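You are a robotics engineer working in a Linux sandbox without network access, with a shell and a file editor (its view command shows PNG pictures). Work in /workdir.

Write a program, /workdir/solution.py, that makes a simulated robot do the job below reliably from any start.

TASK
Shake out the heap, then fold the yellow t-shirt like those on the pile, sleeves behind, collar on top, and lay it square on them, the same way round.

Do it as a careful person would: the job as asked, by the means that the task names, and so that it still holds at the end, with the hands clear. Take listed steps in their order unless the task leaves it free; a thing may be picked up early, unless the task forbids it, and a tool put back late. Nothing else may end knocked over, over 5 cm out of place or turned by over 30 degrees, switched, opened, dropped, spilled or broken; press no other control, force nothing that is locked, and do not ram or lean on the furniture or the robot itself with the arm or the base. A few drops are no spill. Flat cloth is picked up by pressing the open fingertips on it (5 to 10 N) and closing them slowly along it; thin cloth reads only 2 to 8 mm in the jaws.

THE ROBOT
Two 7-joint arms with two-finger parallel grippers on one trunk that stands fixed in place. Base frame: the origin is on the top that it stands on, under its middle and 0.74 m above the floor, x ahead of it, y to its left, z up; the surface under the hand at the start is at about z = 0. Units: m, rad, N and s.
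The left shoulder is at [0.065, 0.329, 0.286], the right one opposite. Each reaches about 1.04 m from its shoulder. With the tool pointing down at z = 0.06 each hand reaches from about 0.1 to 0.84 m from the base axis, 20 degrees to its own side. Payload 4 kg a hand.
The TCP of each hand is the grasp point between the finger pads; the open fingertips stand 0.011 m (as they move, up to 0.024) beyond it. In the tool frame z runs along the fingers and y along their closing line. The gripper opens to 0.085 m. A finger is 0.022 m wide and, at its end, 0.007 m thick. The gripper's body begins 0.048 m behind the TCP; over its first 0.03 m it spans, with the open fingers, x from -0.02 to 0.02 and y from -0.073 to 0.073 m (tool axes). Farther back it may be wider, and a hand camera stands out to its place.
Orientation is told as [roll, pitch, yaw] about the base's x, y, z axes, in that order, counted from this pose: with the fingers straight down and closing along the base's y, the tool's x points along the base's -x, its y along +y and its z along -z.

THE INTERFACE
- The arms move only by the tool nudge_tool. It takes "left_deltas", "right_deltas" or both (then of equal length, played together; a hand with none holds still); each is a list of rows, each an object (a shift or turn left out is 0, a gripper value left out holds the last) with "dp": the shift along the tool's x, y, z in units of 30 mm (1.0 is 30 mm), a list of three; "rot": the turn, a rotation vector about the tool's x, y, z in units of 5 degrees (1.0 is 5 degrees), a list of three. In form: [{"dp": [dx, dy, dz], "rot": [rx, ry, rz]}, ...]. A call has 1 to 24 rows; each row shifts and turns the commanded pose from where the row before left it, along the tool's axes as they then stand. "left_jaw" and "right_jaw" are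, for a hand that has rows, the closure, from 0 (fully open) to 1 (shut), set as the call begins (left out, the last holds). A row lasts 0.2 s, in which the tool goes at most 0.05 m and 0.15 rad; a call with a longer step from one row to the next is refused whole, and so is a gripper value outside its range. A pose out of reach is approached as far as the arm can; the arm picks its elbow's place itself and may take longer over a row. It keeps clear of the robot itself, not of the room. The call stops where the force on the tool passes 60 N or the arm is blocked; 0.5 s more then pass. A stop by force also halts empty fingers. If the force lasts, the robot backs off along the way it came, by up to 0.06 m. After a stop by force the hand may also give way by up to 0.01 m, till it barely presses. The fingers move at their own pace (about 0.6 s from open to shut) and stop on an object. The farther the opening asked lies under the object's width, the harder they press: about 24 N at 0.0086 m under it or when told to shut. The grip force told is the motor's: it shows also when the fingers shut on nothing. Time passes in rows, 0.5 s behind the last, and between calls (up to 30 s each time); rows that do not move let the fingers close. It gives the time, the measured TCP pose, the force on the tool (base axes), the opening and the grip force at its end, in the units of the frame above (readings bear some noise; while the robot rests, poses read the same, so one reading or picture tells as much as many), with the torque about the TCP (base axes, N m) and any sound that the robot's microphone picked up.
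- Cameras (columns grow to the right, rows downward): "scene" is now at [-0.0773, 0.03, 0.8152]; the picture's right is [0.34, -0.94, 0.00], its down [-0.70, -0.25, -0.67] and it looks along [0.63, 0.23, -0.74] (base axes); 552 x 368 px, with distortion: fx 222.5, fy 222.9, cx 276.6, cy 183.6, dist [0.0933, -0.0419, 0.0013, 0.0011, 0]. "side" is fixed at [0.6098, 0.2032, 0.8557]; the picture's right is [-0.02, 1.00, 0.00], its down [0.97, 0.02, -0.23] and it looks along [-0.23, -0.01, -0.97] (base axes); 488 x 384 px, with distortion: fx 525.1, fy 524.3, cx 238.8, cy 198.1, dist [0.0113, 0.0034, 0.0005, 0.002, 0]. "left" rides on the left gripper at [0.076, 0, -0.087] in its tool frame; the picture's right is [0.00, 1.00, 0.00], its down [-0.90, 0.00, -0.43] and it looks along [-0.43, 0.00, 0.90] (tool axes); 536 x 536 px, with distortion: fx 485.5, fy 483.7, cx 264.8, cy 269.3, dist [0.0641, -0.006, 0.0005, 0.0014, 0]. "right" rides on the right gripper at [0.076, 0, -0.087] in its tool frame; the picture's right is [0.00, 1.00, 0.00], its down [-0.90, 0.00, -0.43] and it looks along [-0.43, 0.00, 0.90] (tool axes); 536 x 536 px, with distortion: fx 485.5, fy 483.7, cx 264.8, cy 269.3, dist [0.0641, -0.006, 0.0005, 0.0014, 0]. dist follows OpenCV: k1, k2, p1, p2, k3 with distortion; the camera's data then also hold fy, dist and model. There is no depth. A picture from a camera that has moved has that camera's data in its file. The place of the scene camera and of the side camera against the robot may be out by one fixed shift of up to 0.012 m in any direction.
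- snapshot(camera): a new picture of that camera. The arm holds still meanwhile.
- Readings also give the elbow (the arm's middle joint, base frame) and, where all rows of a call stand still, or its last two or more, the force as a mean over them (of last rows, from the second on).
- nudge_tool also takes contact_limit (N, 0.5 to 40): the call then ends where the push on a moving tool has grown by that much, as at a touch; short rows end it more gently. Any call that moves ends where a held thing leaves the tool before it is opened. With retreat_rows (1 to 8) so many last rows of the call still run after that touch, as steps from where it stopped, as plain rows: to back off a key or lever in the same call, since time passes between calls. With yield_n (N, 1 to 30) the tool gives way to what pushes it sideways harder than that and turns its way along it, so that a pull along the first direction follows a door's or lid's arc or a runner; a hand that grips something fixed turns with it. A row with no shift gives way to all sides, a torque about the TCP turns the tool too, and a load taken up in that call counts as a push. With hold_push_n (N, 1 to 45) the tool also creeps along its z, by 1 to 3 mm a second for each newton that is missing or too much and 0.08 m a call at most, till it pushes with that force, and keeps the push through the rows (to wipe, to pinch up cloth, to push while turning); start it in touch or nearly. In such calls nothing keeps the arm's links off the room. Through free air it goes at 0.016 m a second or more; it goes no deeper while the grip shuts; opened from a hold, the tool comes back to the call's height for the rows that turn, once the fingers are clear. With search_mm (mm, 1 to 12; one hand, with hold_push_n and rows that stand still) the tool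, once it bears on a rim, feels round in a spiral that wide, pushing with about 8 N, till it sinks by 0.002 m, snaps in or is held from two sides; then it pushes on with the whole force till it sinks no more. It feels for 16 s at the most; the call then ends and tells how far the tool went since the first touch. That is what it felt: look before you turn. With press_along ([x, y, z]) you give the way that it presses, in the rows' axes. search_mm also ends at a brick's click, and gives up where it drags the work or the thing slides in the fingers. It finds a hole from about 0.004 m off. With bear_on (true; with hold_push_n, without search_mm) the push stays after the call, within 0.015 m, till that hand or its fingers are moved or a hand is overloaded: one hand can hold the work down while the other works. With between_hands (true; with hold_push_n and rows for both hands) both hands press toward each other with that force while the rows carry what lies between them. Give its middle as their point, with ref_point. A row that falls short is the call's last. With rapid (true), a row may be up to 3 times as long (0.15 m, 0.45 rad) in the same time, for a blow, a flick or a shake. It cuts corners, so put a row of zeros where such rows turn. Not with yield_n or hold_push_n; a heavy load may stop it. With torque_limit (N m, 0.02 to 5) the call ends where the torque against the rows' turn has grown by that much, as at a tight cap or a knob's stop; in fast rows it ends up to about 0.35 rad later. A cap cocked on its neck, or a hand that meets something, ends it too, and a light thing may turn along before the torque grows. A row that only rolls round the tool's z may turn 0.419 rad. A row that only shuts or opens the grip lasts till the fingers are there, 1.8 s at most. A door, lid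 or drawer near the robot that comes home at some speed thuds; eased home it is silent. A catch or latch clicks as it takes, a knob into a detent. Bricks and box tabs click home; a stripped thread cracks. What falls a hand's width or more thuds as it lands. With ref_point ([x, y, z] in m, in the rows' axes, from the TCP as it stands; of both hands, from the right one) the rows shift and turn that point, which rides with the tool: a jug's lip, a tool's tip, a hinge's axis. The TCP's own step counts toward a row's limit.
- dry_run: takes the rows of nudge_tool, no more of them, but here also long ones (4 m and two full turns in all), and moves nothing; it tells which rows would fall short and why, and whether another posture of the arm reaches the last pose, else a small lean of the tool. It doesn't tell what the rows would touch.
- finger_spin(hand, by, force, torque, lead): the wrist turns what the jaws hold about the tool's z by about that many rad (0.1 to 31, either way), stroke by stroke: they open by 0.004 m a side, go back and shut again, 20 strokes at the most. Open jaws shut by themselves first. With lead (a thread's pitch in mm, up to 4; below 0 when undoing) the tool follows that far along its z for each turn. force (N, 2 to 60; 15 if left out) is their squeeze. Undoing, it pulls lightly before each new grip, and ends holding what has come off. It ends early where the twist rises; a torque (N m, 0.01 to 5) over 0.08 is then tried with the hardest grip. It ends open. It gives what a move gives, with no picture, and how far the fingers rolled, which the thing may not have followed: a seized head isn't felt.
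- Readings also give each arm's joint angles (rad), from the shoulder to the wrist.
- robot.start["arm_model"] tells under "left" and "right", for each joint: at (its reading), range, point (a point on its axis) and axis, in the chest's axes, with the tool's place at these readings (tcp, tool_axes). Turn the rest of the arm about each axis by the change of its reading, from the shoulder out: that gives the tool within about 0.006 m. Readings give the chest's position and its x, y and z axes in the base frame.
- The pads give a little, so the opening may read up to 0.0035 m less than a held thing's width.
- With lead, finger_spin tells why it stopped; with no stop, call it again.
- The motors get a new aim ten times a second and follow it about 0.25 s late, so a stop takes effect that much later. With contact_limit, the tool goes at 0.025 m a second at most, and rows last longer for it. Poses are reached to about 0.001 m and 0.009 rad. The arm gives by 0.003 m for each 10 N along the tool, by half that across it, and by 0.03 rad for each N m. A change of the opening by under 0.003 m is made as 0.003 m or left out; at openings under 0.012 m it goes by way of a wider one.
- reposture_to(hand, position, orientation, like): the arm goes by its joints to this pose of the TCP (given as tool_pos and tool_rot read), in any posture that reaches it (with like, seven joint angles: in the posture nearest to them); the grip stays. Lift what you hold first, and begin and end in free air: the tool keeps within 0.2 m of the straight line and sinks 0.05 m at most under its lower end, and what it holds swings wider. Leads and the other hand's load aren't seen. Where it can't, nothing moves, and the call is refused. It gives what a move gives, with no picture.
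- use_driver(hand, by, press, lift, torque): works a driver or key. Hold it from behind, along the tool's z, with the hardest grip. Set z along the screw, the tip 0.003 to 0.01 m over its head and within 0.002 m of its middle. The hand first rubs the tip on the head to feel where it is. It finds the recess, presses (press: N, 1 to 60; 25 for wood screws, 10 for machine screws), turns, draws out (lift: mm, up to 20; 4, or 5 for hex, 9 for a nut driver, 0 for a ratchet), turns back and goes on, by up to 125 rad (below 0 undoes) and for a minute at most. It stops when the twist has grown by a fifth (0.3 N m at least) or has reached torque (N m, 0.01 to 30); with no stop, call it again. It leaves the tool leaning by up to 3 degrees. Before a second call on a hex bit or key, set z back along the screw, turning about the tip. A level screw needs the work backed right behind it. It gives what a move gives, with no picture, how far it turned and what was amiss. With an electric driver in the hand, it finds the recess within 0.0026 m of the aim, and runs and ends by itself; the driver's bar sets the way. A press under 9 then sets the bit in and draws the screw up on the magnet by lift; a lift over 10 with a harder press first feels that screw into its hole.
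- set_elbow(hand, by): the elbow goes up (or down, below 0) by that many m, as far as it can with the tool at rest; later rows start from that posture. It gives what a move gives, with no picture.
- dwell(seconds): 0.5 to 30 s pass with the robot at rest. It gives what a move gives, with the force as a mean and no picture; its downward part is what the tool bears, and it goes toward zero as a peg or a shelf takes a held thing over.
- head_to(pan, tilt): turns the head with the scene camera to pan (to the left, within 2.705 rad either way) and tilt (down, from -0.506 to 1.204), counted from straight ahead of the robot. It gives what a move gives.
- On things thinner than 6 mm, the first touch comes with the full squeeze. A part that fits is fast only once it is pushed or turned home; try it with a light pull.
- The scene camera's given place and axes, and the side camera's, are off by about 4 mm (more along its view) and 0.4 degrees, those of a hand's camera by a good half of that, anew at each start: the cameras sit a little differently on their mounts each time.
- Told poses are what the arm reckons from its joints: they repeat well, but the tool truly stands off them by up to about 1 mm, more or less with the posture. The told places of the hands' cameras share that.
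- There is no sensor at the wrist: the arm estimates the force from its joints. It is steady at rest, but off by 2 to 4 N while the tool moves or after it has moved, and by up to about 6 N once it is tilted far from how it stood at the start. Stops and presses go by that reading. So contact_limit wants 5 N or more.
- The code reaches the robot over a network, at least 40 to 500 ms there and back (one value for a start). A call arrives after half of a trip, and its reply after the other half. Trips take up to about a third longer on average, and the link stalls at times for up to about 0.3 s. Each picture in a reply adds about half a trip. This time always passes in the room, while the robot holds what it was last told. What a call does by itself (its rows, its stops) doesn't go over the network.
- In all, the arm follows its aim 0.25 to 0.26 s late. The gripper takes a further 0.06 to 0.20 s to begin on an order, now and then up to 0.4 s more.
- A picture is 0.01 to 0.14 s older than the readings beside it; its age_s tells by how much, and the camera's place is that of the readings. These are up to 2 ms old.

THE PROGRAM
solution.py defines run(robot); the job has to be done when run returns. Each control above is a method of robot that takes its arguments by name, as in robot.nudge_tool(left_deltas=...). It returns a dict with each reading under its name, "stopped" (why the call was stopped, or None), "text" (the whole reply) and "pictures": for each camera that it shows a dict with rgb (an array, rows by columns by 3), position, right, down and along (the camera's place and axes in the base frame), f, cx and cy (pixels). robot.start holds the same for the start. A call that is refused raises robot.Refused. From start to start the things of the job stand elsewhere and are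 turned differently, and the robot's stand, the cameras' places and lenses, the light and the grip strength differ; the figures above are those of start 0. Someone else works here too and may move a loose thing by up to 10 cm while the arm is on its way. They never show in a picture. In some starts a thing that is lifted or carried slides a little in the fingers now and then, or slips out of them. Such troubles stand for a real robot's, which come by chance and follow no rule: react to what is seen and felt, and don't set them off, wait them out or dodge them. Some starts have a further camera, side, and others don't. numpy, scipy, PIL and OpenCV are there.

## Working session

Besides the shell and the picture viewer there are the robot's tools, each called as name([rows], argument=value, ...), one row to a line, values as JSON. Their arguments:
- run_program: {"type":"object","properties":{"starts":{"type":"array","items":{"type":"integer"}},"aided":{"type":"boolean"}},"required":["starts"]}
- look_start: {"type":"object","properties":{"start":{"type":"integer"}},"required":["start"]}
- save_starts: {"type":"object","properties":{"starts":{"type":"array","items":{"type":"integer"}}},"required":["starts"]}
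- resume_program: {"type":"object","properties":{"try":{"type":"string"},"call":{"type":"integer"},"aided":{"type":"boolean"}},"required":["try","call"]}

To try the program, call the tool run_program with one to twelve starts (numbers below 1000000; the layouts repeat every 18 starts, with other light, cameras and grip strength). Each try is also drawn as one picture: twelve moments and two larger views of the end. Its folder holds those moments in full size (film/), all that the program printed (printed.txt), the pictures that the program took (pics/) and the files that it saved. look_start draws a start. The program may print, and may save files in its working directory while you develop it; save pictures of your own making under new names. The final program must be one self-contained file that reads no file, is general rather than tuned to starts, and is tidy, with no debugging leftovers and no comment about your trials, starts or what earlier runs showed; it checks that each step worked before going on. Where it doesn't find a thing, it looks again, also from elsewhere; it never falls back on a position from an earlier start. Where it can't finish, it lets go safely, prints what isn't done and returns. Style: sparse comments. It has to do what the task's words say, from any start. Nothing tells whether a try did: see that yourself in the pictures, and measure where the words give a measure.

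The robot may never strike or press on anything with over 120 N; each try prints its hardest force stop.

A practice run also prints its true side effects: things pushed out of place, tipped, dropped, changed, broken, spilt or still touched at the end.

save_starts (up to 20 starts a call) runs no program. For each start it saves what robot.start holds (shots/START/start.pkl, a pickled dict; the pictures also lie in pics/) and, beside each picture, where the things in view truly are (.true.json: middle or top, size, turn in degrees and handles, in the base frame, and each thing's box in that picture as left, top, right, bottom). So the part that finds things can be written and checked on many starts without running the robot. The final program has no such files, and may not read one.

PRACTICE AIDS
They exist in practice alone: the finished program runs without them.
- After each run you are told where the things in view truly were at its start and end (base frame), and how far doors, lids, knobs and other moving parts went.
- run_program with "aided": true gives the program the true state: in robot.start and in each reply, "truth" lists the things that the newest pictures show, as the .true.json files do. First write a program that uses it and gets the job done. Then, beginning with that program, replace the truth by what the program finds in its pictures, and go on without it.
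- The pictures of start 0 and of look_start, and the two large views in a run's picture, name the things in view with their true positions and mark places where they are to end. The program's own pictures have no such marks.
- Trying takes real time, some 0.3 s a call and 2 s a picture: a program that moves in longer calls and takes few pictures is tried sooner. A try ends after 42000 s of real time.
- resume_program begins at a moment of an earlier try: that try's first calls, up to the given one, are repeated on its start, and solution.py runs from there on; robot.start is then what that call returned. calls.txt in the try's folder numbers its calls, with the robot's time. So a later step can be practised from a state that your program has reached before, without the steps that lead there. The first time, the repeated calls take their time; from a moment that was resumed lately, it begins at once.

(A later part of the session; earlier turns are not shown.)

View /workdir/dev/v/a.png

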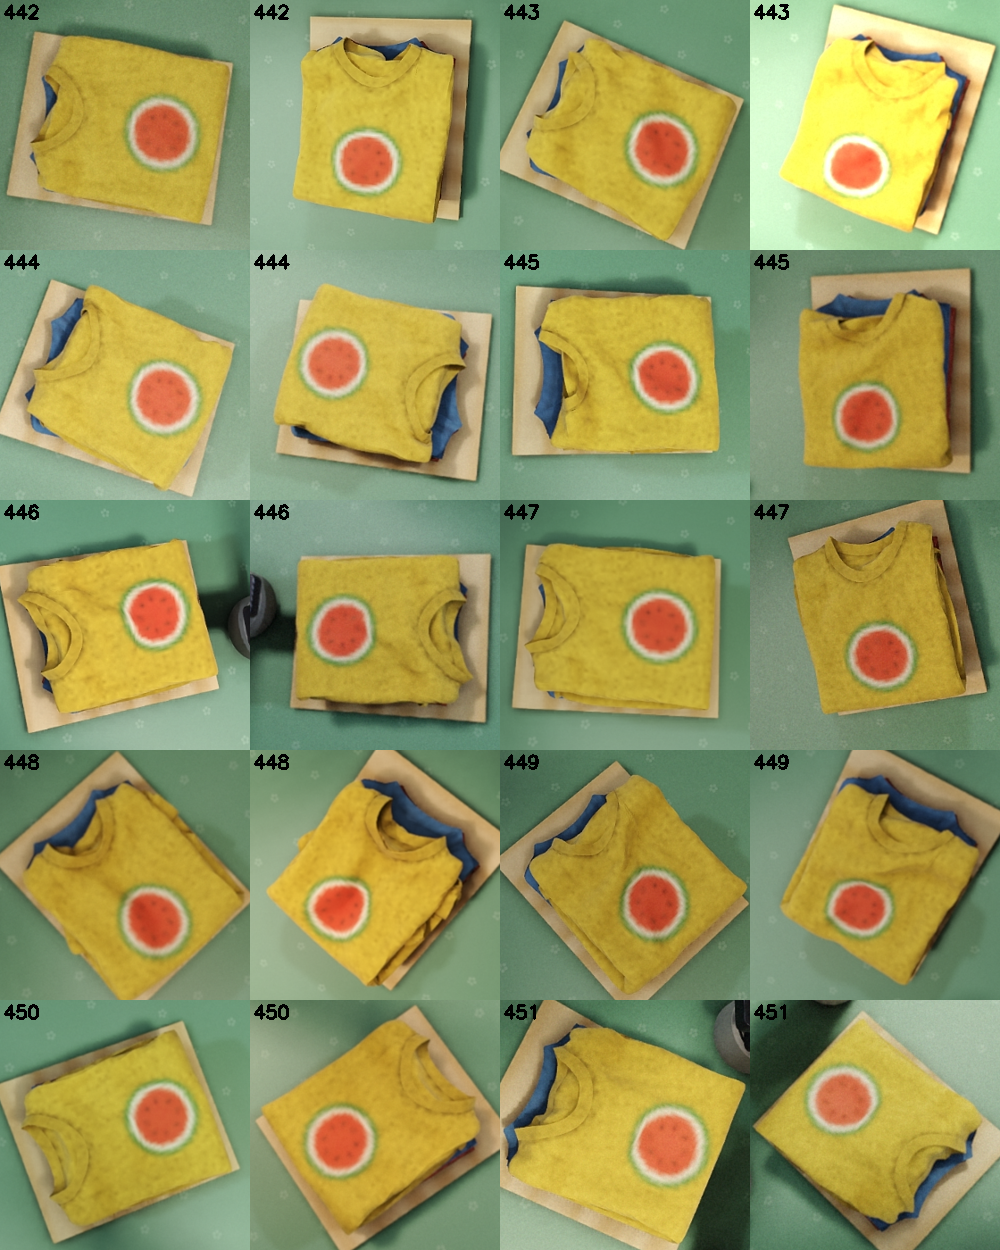

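View /workdir/runs/035_start453/film.png

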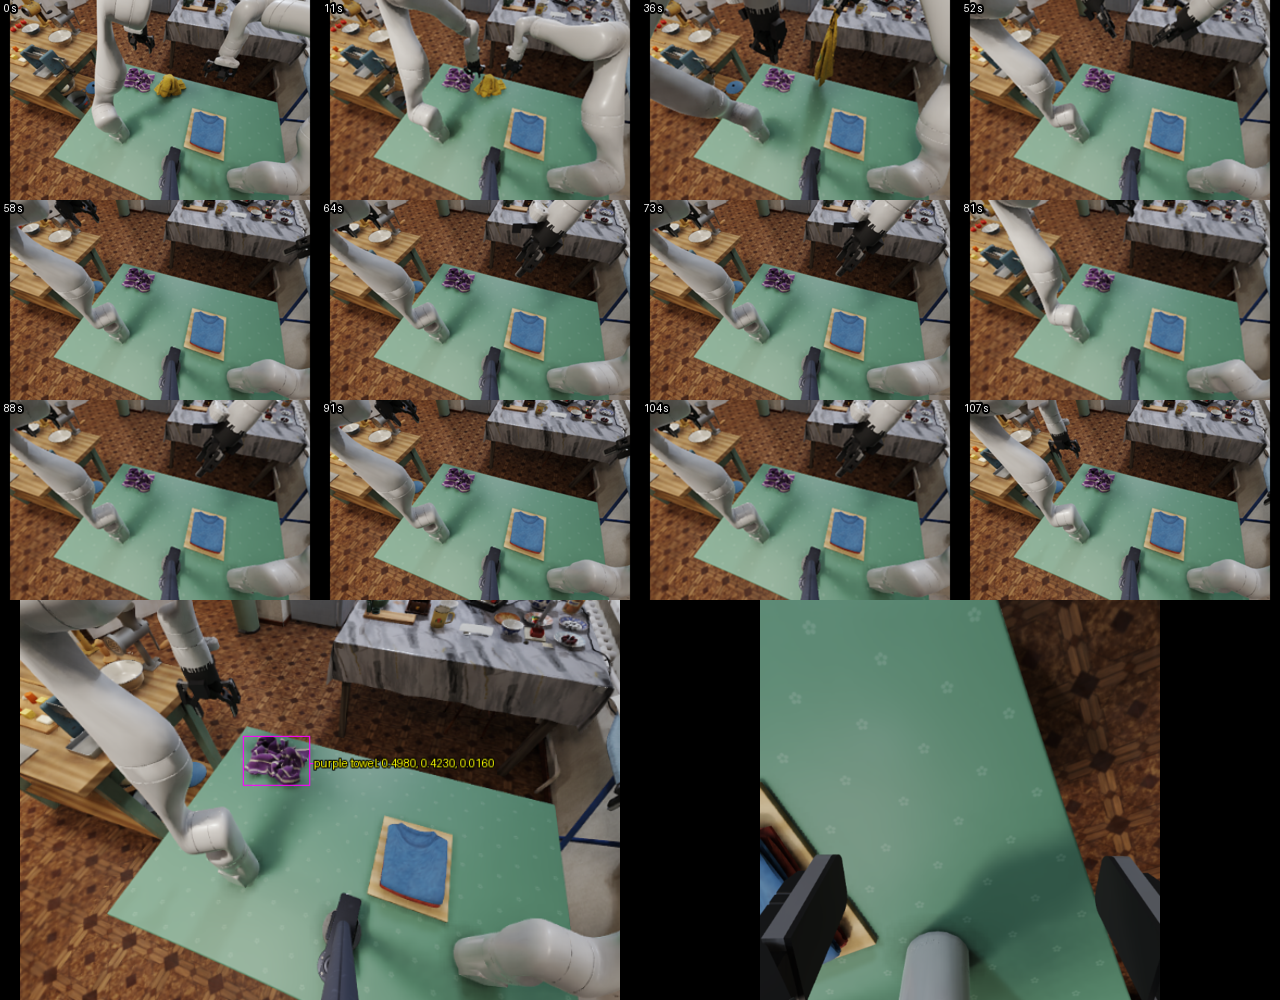

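```bash
cd /workdir; ls; md5sum solution.py; wc -l solution.py dev/src/*; cat dev/mk.sh; ls dev; ls -d tries/* 2>/dev/null | tail -20; nproc; free -g
```

```text
__pycache__
dev
pics
runs
shots
solution.py
start0
144c26b33cddab38a4d56accb9a6716d  solution.py
  1470 solution.py
   404 dev/src/1_arm.py
   238 dev/src/2_see.py
   167 dev/src/3_shape.py
   108 dev/src/4_plan.py
   534 dev/src/5_job.py
    19 dev/src/6_run.py
    37 dev/src/8_log.py
  2977 total
cat /workdir/dev/src/[1-8]*.py /workdir/dev/$1 > /workdir/solution.py
all.sh
big.py
both.sh
c1.py
c2.py
cf.py
chk.py
cl.py
col.py
cr.py
cr2.py
cr3.py
e.py
e33.py
e34.py
e35.py
e36.py
e37.py
e_new.py
ed.py
ends.py
f1.py
fake.py
fe.py
fl.py
fs.py
fs2.py
geo.py
hd.py
hg.py
hm.py
hp.py
hs.py
kin.py
lay.py
ld.py
lg.py
lib.py
ln.py
load.txt
mf.py
mf2.py
mk.sh
mo.py
mont.py
mont0.py
mont1.py
o1.py
old
p1.py
p2.py
p3.py
p387.py
p390.py
p390b.py
p4.py
p5.py
p6.py
po.py
pw.py
pz.py
r334.py
rd.py
rot.py
rp.py
rs.py
seq.py
sh2.py
sq.py
src
st.py
sv.py
sw.py
t1.py
t2.py
t3.py
t4.py
t5.py
t6.py
t7.py
t8.py
t9.py
th.py
tk.py
toy
tr.py
v
v1.py
v2.py
v3.py
v4.py
v5.py
var.py
var.sh
var8.sh
vl.py
wb.pkl
wb.py
world.py
x1.py
x2.py
x3.py
x4.py
x5.py
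x6.py
x7.py
x8.py
xr.py
ym.py
2
               total        used        free      shared  buff/cache   available
Mem:               3           0           3           0           0           3
Swap:              0           0           0
```

```bash
cd /workdir; sed -n 1,520p solution.py
```

```text
"""Shake out the yellow t-shirt, fold it, and lay it on the pile.

The heap is lifted by two far corners and laid out, lifted again by its hem and laid flat on its
front. Both sides are folded in, the collar end is folded over, and the packet is carried to the pile.
"""
import contextlib
import math

import cv2
import numpy as np
from scipy.ndimage import map_coordinates
from scipy.optimize import least_squares
from scipy.spatial.transform import Rotation

HANDS = ('left', 'right')
SIDE = {'left': 1.0, 'right': -1.0}
SHOULDER = {h: np.array([0.06, 0.33 * SIDE[h], 0.286]) for h in HANDS}
UPPER, FORE, HAND = 0.421, 0.314, 0.309
TIP = 0.0237                      # TCP to fingertips at small openings
FULL = 0.085
CAMERA = np.array([0.076, 0.0, -0.087])
DOWN = np.diag([-1.0, 1.0, -1.0])
UP = np.array([0.0, 0.0, 1.0])
norm = np.linalg.norm


class Trouble(Exception):
    """A step went wrong in a way that a fresh look may mend."""


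class Missed(Trouble):
    """The cloth lies much as it did, and the step can be tried again."""


class Slipped(Trouble):
    """A hand has lost the cloth."""


class OutOfReach(Trouble):
    """An arm can't get to its pose by this way."""


def vec(*a):
    return np.array(a, float)


def unit(v):
    return v / np.maximum(norm(v, axis=-1, keepdims=True), 1e-9)


def heading(a):
    return np.stack([np.cos(a), np.sin(a)], -1)


def bearing(v):
    return np.arctan2(v[..., 1], v[..., 0])


def perp(v):
    return np.stack([-v[..., 1], v[..., 0]], -1)


def wrap(a):
    return (a + math.pi) % (2 * math.pi) - math.pi


def swing(old, new):
    """The turn between two lines from the right hand to the left that doesn't cross the arms."""
    return wrap(bearing(new) - math.pi / 2) - wrap(bearing(old) - math.pi / 2)


def over(v):
    return np.maximum(v, 0)


def mixes(*choices):
    return [a.ravel() for a in np.meshgrid(*choices)]


# A pose is [x, y, z, yaw, lean x, lean y]; the lean is the way the fingers point, in rad off the vertical.

def tilt(lean):
    v = np.stack([lean[..., 1], -lean[..., 0], 0 * lean[..., 0]], -1)
    return Rotation.from_rotvec(v.reshape(-1, 3)).as_matrix().reshape(v.shape + (3,))


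def axes(q):
    c, s = np.cos(q[..., 3]), np.sin(q[..., 3])
    o = 0 * c
    return tilt(q[..., 4:]) @ np.stack([-c, -s, o, -s, c, o, o, o, o - 1], -1).reshape(c.shape + (3, 3))


def to_pose(h, p, R, roll=0.0):
    """The pose at p with axes R whose yaw puts the last joint nearest to roll."""
    lean = unit(R[..., :2, 2]) * np.arccos(np.clip(-R[..., 2:, 2], -1, 1))
    yaw = bearing(-(np.swapaxes(tilt(lean), -1, -2) @ R)[..., 0])
    q = np.concatenate([p, yaw[..., None], lean], -1)
    q[..., 3] += 2 * math.pi * SIDE[h] * np.round((roll_joint(h, q) - roll) / (2 * math.pi))
    return q


def shifted(q, dz=0.0, dxy=(0.0, 0.0)):
    return q + vec(dxy[0], dxy[1], dz, 0, 0, 0)


def fingertips(q):
    return q[:3] + TIP * axes(q)[:, 2]


def azimuth(h, q):
    d = q[..., :2] - HAND * np.sin(q[..., 4:]) - SHOULDER[h][:2]
    return np.arctan2(d[..., 1], np.maximum(d[..., 0], 0.02))


def roll_joint(h, q):
    return math.pi - SIDE[h] * (q[..., 3] - azimuth(h, q))


def posture(h, q, R):
    """Elbow, wrist, shoulder-to-wrist distance and wrist bend, with the elbow up."""
    wrist = q[..., :3] - HAND * R[..., 2]
    span = norm(wrist - SHOULDER[h], axis=-1, keepdims=True)
    e = (wrist - SHOULDER[h]) / span
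    c = np.minimum(span, UPPER + FORE - 1e-3)
    a = np.clip((UPPER ** 2 - FORE ** 2 + c * c) / (2 * c), -UPPER, UPPER)
    elbow = SHOULDER[h] + a * e + np.sqrt(UPPER ** 2 - a * a) * unit(UP - e * e[..., 2:])
    return elbow, wrist, span[..., 0], np.arccos(np.clip((unit(wrist - elbow) * R[..., 2]).sum(-1), -1, 1))


HAND_BALLS = np.array([[0, 0, 0, .022], [0, .035, -.05, .03], [0, -.035, -.05, .03], [.072, .03, -.105, .028],
                       [.072, -.03, -.105, .028], [0, 0, -.1, .048], [0, 0, -.16, .048], [0, 0, -.23, .05]])
RADII = np.r_[HAND_BALLS[:, 3], np.full(7, 0.055)]
POSTS = np.array([[0, 0, .04], [0, 0, .12], [-.01, 0, .2], [-.04, 0, .3], [-.06, 0, .45], [-.08, 0, .6], [-.06, 0, .78]]
                 + [[.06, y, z] for y in (-.33, .33) for z in (.04, .12, .2, .286)])


def balls(h, q, R=None):
    R = axes(q) if R is None else R
    elbow, wrist, _, _ = posture(h, q, R)
    links = [wrist + (elbow - wrist) * t for t in (0, .25, .5, .75, 1)]
    links += [elbow + (SHOULDER[h] - elbow) * t for t in (.25, .5)]
    return np.concatenate([q[..., None, :3] + HAND_BALLS[:, :3] @ np.swapaxes(R, -1, -2), np.stack(links, -2)], -2)


def gaps(a, b):
    """Distances between two sets of points, along their last two axes."""
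    square = (a * a).sum(-1)[..., :, None] + (b * b).sum(-1)[..., None, :] - 2 * a @ np.swapaxes(b, -1, -2)
    return np.sqrt(over(square))


def clearance(left, right):
    return (gaps(balls('left', left), balls('right', right)) - RADII[:, None] - RADII).min((-1, -2))


def roll_cost(roll):
    return (over(np.abs(roll) - 2.65) / 0.25) ** 2


def strain(h, q):
    """Zero for an easy pose; it grows near the arm's limits, an upright upper arm and the robot's posts."""
    R = axes(q)
    elbow, wrist, span, bend = posture(h, q, R)
    radius = norm(wrist[..., :2] - SHOULDER[h][:2], axis=-1)
    ahead = ((elbow - SHOULDER[h])[..., :2] * unit((wrist - SHOULDER[h])[..., :2])).sum(-1)
    room = (gaps(balls(h, q, R), POSTS) - RADII[:, None] - 0.05).min((-1, -2))
    return ((over(span - 0.70) / 0.02) ** 2 + (over(0.26 - span) / 0.01) ** 2 + (over(bend - 1.65) / 0.2) ** 2
            + roll_cost(roll_joint(h, q)) + (over(0.04 - room) / 0.015) ** 2
            + (over(0.24 - radius) / 0.12) ** 2 + (over(0.08 - ahead) / 0.12) ** 2)


def poses_at(point, yaws, leans, gap=0.0):
    """Poses with the fingertips over the point and their lowest corner at its height."""
    q = np.zeros((len(leans), 6))
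    q[:, :3], q[:, 3], q[:, 4:] = point, yaws, leans
    R = axes(q)
    q[:, :3] -= TIP * R[:, :, 2]
    q[:, 2] += 0.011 * np.abs(R[:, 2, 0]) + (gap / 2 + 0.007) * np.abs(R[:, 2, 1])
    return q


LEANS = np.array([(a, b) for a in np.arange(-8, 9) * 0.12 for b in np.arange(-8, 9) * 0.12 if a * a + b * b < 1])


def carry_options(h, point, yaw, lean=(0.0, 0.0), before=None):
    q = poses_at(point, yaw, LEANS + lean)
    most = 1.2 if point[2] > 0.12 else 0.9
    cost = strain(h, q) + 3 * (LEANS ** 2).sum(1) + 20 * over(norm(q[:, 4:], axis=1) - most)
    if before is not None:
        cost += ((q[:, 4:] - before[4:]) ** 2).sum(1)
    return q, cost


def slide(yaw, inward, gap):
    """How far a hand slides inward before it shuts, so that its inner finger doesn't drag the shirt outward."""
    closing = perp(heading(yaw))
    share = (closing * inward).sum(-1, keepdims=True)
    return closing * share * np.abs(share) * gap / 2


def closing_yaw(h, way):
    """The easiest yaw at which the fingers close along the way."""
    yaw = bearing(way) - math.pi / 2
    return yaw + round((SIDE[h] * math.pi - yaw) / math.pi) * math.pi


def lean_cost(lean):
    return 5 * lean ** 2 + 20 * lean ** 4


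def pinch_guess(h, points, inward):
    """A quick guess at the cost of many pinches, from the sideways lean that the arm's reach asks for."""
    lean = np.arange(-6, 7) * 0.1
    wrists = points[:, None] + (HAND + TIP) * np.sin(lean)[:, None] * perp(inward)[:, None]
    span = norm(wrists - SHOULDER[h][:2], axis=-1)
    cost = lean_cost(lean) + (over(span - 0.72) / 0.035) ** 2 + (over(0.25 - span) / 0.02) ** 2
    return cost.min(1) + (over(0.17 - points[:, 0]) / 0.05) ** 2


def pinch_options(h, xy, inward, slack, later=(), scoop=0.0, gap=0.0, centred=False):
    """Pinches that close on xy along the inward way, give or take slack, with the outer finger a little lower.

    later lists the places that the hand will go to, each with the turn it will have made by then.
    If centred, a turned or leaning hand is shifted so that its fingers' lowest corners straddle the way.
    """
    half, off, lean, dip = mixes([-1, 0, 1], np.linspace(-slack, slack, 7), np.arange(-7, 8) * 0.09,
                                 np.unique([scoop, scoop / 2]))
    yaws = closing_yaw(h, inward) + half * math.pi + off
    leans = lean[:, None] * heading(yaws) + dip[:, None] * heading(bearing(inward) + off)
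    q = poses_at(vec(*xy, 0), yaws, leans, gap)
    q[:, :2] -= slide(yaws, inward, gap)
    if centred:
        corner = np.interp(lean, [-0.4, -0.12, 0.12, 0.4], [-0.008, 0, 0, 0.008])
        q[:, :2] += np.outer(gap / 2 * np.sin(off), perp(inward)) + corner[:, None] * heading(yaws)
    roll = roll_joint(h, q)
    cost = strain(h, q) + lean_cost(lean) + 2 * off ** 2 + 8 * (scoop - dip) + 0.01 * roll ** 2
    rolls = [roll_joint(h, q * vec(0, 0, 0, 1, 0, 0) + vec(*place, 0, turn, 0, 0)) for place, turn in later]
    return q, cost + over(roll_cost(np.array([roll + 2 * SIDE[h] * off, *rolls])).max(0) - roll_cost(roll))


def look_options(h, target, height, aside):
    """Poses whose camera looks down at the target, preferably from the hand's own side."""
    dx, dy, rise, turn = mixes(np.arange(-5, 4) * 0.07, np.arange(-7, 8) * 0.05, [0.0, -0.08], [-0.6, 0.0, 0.6])
    offset = np.stack([dx, dy, height + rise], 1)
    along = -unit(offset)
    outward = np.c_[heading(bearing(target - SHOULDER[h][:2]) + turn), 0 * turn]
    upward = unit(outward - (outward * along).sum(1, keepdims=True) * along)
    x, z = unit(0.903 * upward - 0.43 * along), unit(0.903 * along + 0.43 * upward)
    R = np.stack([x, np.cross(z, x), z], -1)
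    q = to_pose(h, vec(*target, 0) + offset - R @ CAMERA, R)
    return q, strain(h, q) + 20 * (dx ** 2 + (dy - aside * SIDE[h]) ** 2) - 8 * rise + 0.3 * turn ** 2


def choose(options, room=0.03, keep=40, lift=0.0, before=None):
    """The cheapest poses and their cost; the arms keep clear there, when lifted and on the way from before."""
    def passed(h, q):
        return [q] + ([shifted(q, lift)] if lift else []) + ([(q + before[h]) / 2] if before else [])

    order = {h: np.argsort(cost)[:keep] for h, (_, cost) in options.items()}
    best = {h: options[h][0][order[h][0]] for h in options}
    if len(options) < 2 or clearance(*(np.array(passed(h, best[h])) for h in HANDS)).min() > room:
        return best, sum(cost.min() for _, cost in options.values())
    (ql, cl), (qr, cr) = [(options[h][0][order[h]], options[h][1][order[h]]) for h in HANDS]
    apart = np.inf
    for left, right in zip(passed('left', ql), passed('right', qr)):
        a, b = balls('left', left), balls('right', right)
        between = gaps(a.reshape(-1, 3), b.reshape(-1, 3)).reshape(len(a), -1, len(b), len(RADII))
        apart = np.minimum(apart, (between - RADII[:, None, None] - RADII).min((1, 3)))
    total = cl[:, None] + cr + (over(room - apart) / 0.012) ** 2
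    i, j = np.unravel_index(total.argmin(), total.shape)
    if apart[i, j] < room / 2 and keep < 160:
        return choose(options, room, 160, lift, before)
    return {'left': ql[i], 'right': qr[j]}, total[i, j]


def parked(h):
    return vec(0.38, 0.5 * SIDE[h], 0.3, SIDE[h] * (math.pi + 0.4), 0, 0)


def or_parked(options):
    return {h: options.get(h, (parked(h)[None], np.zeros(1))) for h in HANDS}


class Arms:
    """Both arms, moved through lists of stages; a stage maps each moving hand to a pose."""

    def __init__(self, robot):
        self.robot, self.last, self.aim = robot, {}, {}
        self.settle(robot.start)

    def pose(self, h):
        R = Rotation.from_euler('xyz', self.last[h + '_tool_rot']).as_matrix() @ DOWN
        return to_pose(h, vec(*self.last[h + '_tool_pos']), R, self.last[h + '_joint angles'][6])

    def settle(self, readings):
        """Takes the aims afresh from readings made at rest."""
        self.last = {**self.last, **readings}
        self.aim = {h: self.pose(h) for h in HANDS}

    def opening(self, h):
        return self.last[h + '_grip_width']

    def rows(self, stages, step, turn):
        now, rows = {h: self.aim[h] for h in stages[0]}, []
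        for stage, size in zip(stages, np.broadcast_to(step, len(stages))):
            change = {h: stage[h] - now[h] for h in now}
            n = max(1, *(math.ceil(max(norm(d[:3]) / size, norm(d[3:]) / turn) - 1e-6) for d in change.values()))
            rows += [{h: now[h] + change[h] * (i + 1) / n for h in now} for i in range(n)]
            now = stage
        return rows

    def call(self, rows, jaws=None, **options):
        """One nudge; tells whether it ran to its end."""
        for h in rows[0]:
            q = np.array([self.aim[h]] + [row[h] for row in rows])
            R = axes(q)
            back = np.swapaxes(R[:-1], 1, 2)
            shifts = (back @ np.diff(q[:, :3], axis=0)[..., None])[..., 0] / 0.03
            turns = Rotation.from_matrix(back @ R[1:]).as_rotvec() / math.radians(5)
            options[h + '_deltas'] = [{'dp': s.tolist(), 'rot': t.tolist()} for s, t in zip(shifts, turns)]
            if jaws and h in jaws:
                options[h + '_jaw'] = 1 - jaws[h] / FULL
        self.last = self.robot.nudge_tool(**options)
        whole = not self.last['stopped'] and 'out of reach' not in self.last['text']
        for h in rows[0]:
            self.aim[h] = rows[-1][h].copy() if whole else self.pose(h)
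            if whole and 'hold_push_n' in options:
                self.aim[h][:3] = self.pose(h)[:3] + 0.0003 * options['hold_push_n'] * axes(self.aim[h])[:, 2]
        return whole

    def move(self, stages, step=0.045, jaws=None, rapid=False, holding=False):
        """Plays the stages, passing by rows that are out of reach."""
        turn, options = (0.35, {'rapid': True}) if rapid else (0.135, {})
        rows, misses = self.rows(stages, step, turn), 0
        while rows:
            part = rows[:math.ceil(len(rows) / math.ceil(len(rows) / 24))]
            if self.call(part, jaws, **options):
                rows = rows[len(part):]
                continue
            stopped = self.last['stopped'] or ''
            if stopped and 'left the tool' not in stopped:
                raise Trouble(stopped)
            if stopped and holding:
                raise Slipped('the shirt slipped out of a hand')
            misses += 1
            off = [sum(norm((row[h] - self.aim[h]) * vec(1, 1, 1, .2, .2, .2)) for h in row) for row in part]
            rest = rows[np.argmin(off) + misses:]
            if not rest and max(norm(rows[-1][h][:3] - self.aim[h][:3]) for h in rows[-1]) < 0.015:
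                return
            if misses > 4:
                raise OutOfReach('a pose is out of reach')
            rest = rest or rows[-1:]
            rows = self.rows(rest[:1], max(np.atleast_1d(step)), turn) + rest[1:]

    def travel(self, goal, jaws=None):
        """Takes the empty hands to the goal by a way on which the arms keep clear of each other."""
        now, goal = dict(self.aim), {**self.aim, **goal}
        high = {h: shifted(now[h], over(min(goal[h][2], 0.3) - now[h][2])) for h in HANDS}
        above = {h: shifted(goal[h], over(min(now[h][2], 0.3) - goal[h][2])) for h in HANDS}
        ways = [[goal], [high, above, goal]]
        for a, b in (HANDS, HANDS[::-1]):
            ways += [[{a: goal[a], b: now[b]}, goal], [{a: now[a], b: parked(b)}, {a: goal[a], b: parked(b)}, goal]]
        ways.append([{h: parked(h) for h in HANDS}, goal])
        least = min(0.04, clearance(now['left'], now['right']), clearance(goal['left'], goal['right']))

        def cost(way):
            rows = self.rows(way, 0.03, 0.15)
            q = {h: np.array([row[h] for row in rows]) for h in HANDS}
            tight = over(least - 0.003 - clearance(q['left'], q['right']).min())
            return len(rows) * 0.02 + (tight / 0.005) ** 2 + sum(strain(h, q[h]).max() for h in HANDS)

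        try:
            self.move(min(ways, key=cost), 0.09, jaws, rapid=True)
        except OutOfReach:
            for h in HANDS:
                self.reposture(h, parked(h))
            self.move([goal], 0.09, jaws, rapid=True)

    def reposture(self, h, q):
        """Goes to the pose by the joints, in the plain elbow-up posture that the reach model assumes."""
        R = axes(q)
        elbow, wrist, _, bend = posture(h, q, R)
        upper, fore = unit(elbow - SHOULDER[h]), unit(wrist - elbow)
        like = [-SIDE[h] * azimuth(h, q), math.acos(upper[2]), 0, math.acos(min(upper @ fore, 1)), 0, bend,
                roll_joint(h, q)]
        try:
            self.last = self.robot.reposture_to(hand=h, position=q[:3].tolist(), like=[float(a) for a in like],
                                                orientation=Rotation.from_matrix(R @ DOWN).as_euler('xyz').tolist())
        except self.robot.Refused:
            return
        self.aim[h] = self.pose(h)

    def wound_up(self, limit):
        return [h for h in HANDS if abs(self.last[h + '_joint angles'][2]) > limit]

    def unwind(self, limit):
        for h in self.wound_up(limit):
            self.reposture(h, self.aim[h])

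    def raise_elbows(self):
        """Lifts an elbow that has swung in toward the other arm or the trunk."""
        for h in HANDS:
            elbow, wrist, _, _ = posture(h, self.aim[h], axes(self.aim[h]))
            if SIDE[h] * (elbow - self.last[h + '_elbow'])[:2] @ perp(unit((wrist - SHOULDER[h])[:2])) > 0.045:
                self.last = self.robot.set_elbow(hand=h, by=0.3)


# Pictures are resampled onto a level plane, as maps whose rows run along x and whose columns run along y.

CELL = 0.002
CORNER = vec(-0.1, -0.7)
GRID = CORNER + CELL * np.stack(np.meshgrid(np.arange(560), np.arange(760), indexing='ij'), -1)


def project(picture, points):
    d = points - np.asarray(picture['position'])
    depth = d @ np.asarray(picture['along'])
    x, y = (d @ np.asarray(picture[k]) / np.maximum(depth, 1e-3) for k in ('right', 'down'))
    k1, k2, p1, p2, k3 = picture.get('dist', [0] * 5)
    r2 = np.minimum(x * x + y * y, 3.0)
    scale = 1 + r2 * (k1 + r2 * (k2 + r2 * k3))
    u = picture['f'] * (x * scale + 2 * p1 * x * y + p2 * (r2 + 2 * x * x)) + picture['cx']
    v = picture.get('fy', picture['f']) * (y * scale + p1 * (r2 + 2 * y * y) + 2 * p2 * x * y) + picture['cy']
    return np.where((r2 < 2.6)[..., None], np.stack([u, v], -1), -100.0), depth


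def disc(radius):
    n = 2 * int(round(radius / CELL)) + 1
    return cv2.getStructuringElement(cv2.MORPH_ELLIPSE, (n, n))


def grown(mask, radius):
    return cv2.distanceTransform((~mask).astype(np.uint8), cv2.DIST_L2, 5) * CELL <= radius


def opened(mask, radius):
    return cv2.morphologyEx(mask.astype(np.uint8), cv2.MORPH_OPEN, disc(radius)) > 0


def closed(mask, radius):
    return cv2.morphologyEx(mask.astype(np.uint8), cv2.MORPH_CLOSE, disc(radius)) > 0


def blurred(chart, size):
    return cv2.GaussianBlur(chart, (0, 0), size / CELL)


def blob(mask):
    """The largest patch of the mask, with its holes filled."""
    contours, _ = cv2.findContours(mask.astype(np.uint8), cv2.RETR_EXTERNAL, cv2.CHAIN_APPROX_NONE)
    out = np.zeros(mask.shape, np.uint8)
    if contours:
        cv2.drawContours(out, [max(contours, key=cv2.contourArea)], 0, 1, -1)
    return out > 0


def outline(mask):
    contours, _ = cv2.findContours(mask.astype(np.uint8), cv2.RETR_EXTERNAL, cv2.CHAIN_APPROX_NONE)
    return CORNER + CELL * max(contours, key=cv2.contourArea)[:, 0, ::-1]


def polygon(points):
    out = np.zeros(GRID.shape[:2], np.uint8)
    cv2.fillPoly(out, [np.int32(np.round((points - CORNER) / CELL))[:, ::-1].copy()], 1)
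    return out > 0


def hull(mask):
    return polygon(cv2.convexHull(outline(mask).astype(np.float32))[:, 0])


def sample(chart, points):
    i, j = np.moveaxis(np.int32(np.round((points - CORNER) / CELL)), -1, 0)
    return chart[np.clip(i, 0, chart.shape[0] - 1), np.clip(j, 0, chart.shape[1] - 1)]


def area(mask):
    return mask.sum() * CELL ** 2


class View:
    """One picture, without the parts that the robot hides."""

    def __init__(self, camera, picture, readings):
        self.camera, self.picture, self.maps = camera, picture, {}
        rows, columns = picture['rgb'].shape[:2]
        self.clear = np.zeros((rows, columns), np.uint8)
        self.clear[2:-2, 2:-2] = 1
        if camera in HANDS:
            v, u = (np.mgrid[:rows, :columns] - vec(picture['cy'], picture['cx'])[:, None, None]) / picture['f']
            between = 0.32 if readings.get(camera + '_grip_width', FULL) > 0.08 else -1
            self.clear[(v > 0.12) & (np.abs(u) > between)] = 0
        parts = [(POSTS[0], POSTS[4], 0.075)]
        for h in HANDS:
            tcp, elbow = vec(*readings[h + '_tool_pos']), vec(*readings[h + '_elbow'])
            R = Rotation.from_euler('xyz', readings[h + '_tool_rot']).as_matrix() @ DOWN
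            wrist = tcp - HAND * R[:, 2]
            parts += [(SHOULDER[h] * vec(1, 1, 0), SHOULDER[h], 0.06), (SHOULDER[h], elbow, 0.07), (elbow, wrist, 0.06)]
            if h != camera:
                parts += [(wrist, tcp, 0.075), (tcp + R @ CAMERA, tcp + R @ CAMERA - 0.04 * R[:, 2], 0.06)]
        for a, b, radius in parts:
            for pixel, depth in zip(*project(picture, np.linspace(a, b, 16))):
                if depth > 0.1 and pixel[0] != -100:
                    cv2.circle(self.clear, tuple(int(c) for c in pixel), int(picture['f'] * radius / depth), 0, -1)

    def on(self, z):
        """Hue, saturation and value on the plane at height z, and where they are seen."""
        if z not in self.maps:
            pixels = project(self.picture, np.dstack([GRID, np.full(GRID.shape[:2], z)]))[0].astype(np.float32)
            rgb = cv2.GaussianBlur(np.ascontiguousarray(self.picture['rgb']), (0, 0), 0.7)
            rgb = cv2.remap(rgb, pixels, None, cv2.INTER_LINEAR).astype(np.float32) / 255
            seen = cv2.remap(self.clear, pixels, None, cv2.INTER_NEAREST) > 0
            self.maps = {z: (*cv2.split(cv2.cvtColor(rgb, cv2.COLOR_RGB2HSV)), seen)}
        return self.maps[z]


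def green(hue, sat, val):
    """A camera with a warm cast shows the table olive."""
    greenish = (hue > 45) & (hue < 178) & (sat > 0.06) & (val > 0.08)
    sure = greenish & (hue > 66)
    warm = sure.sum() > 2000 and np.median(hue[sure]) < 95
```

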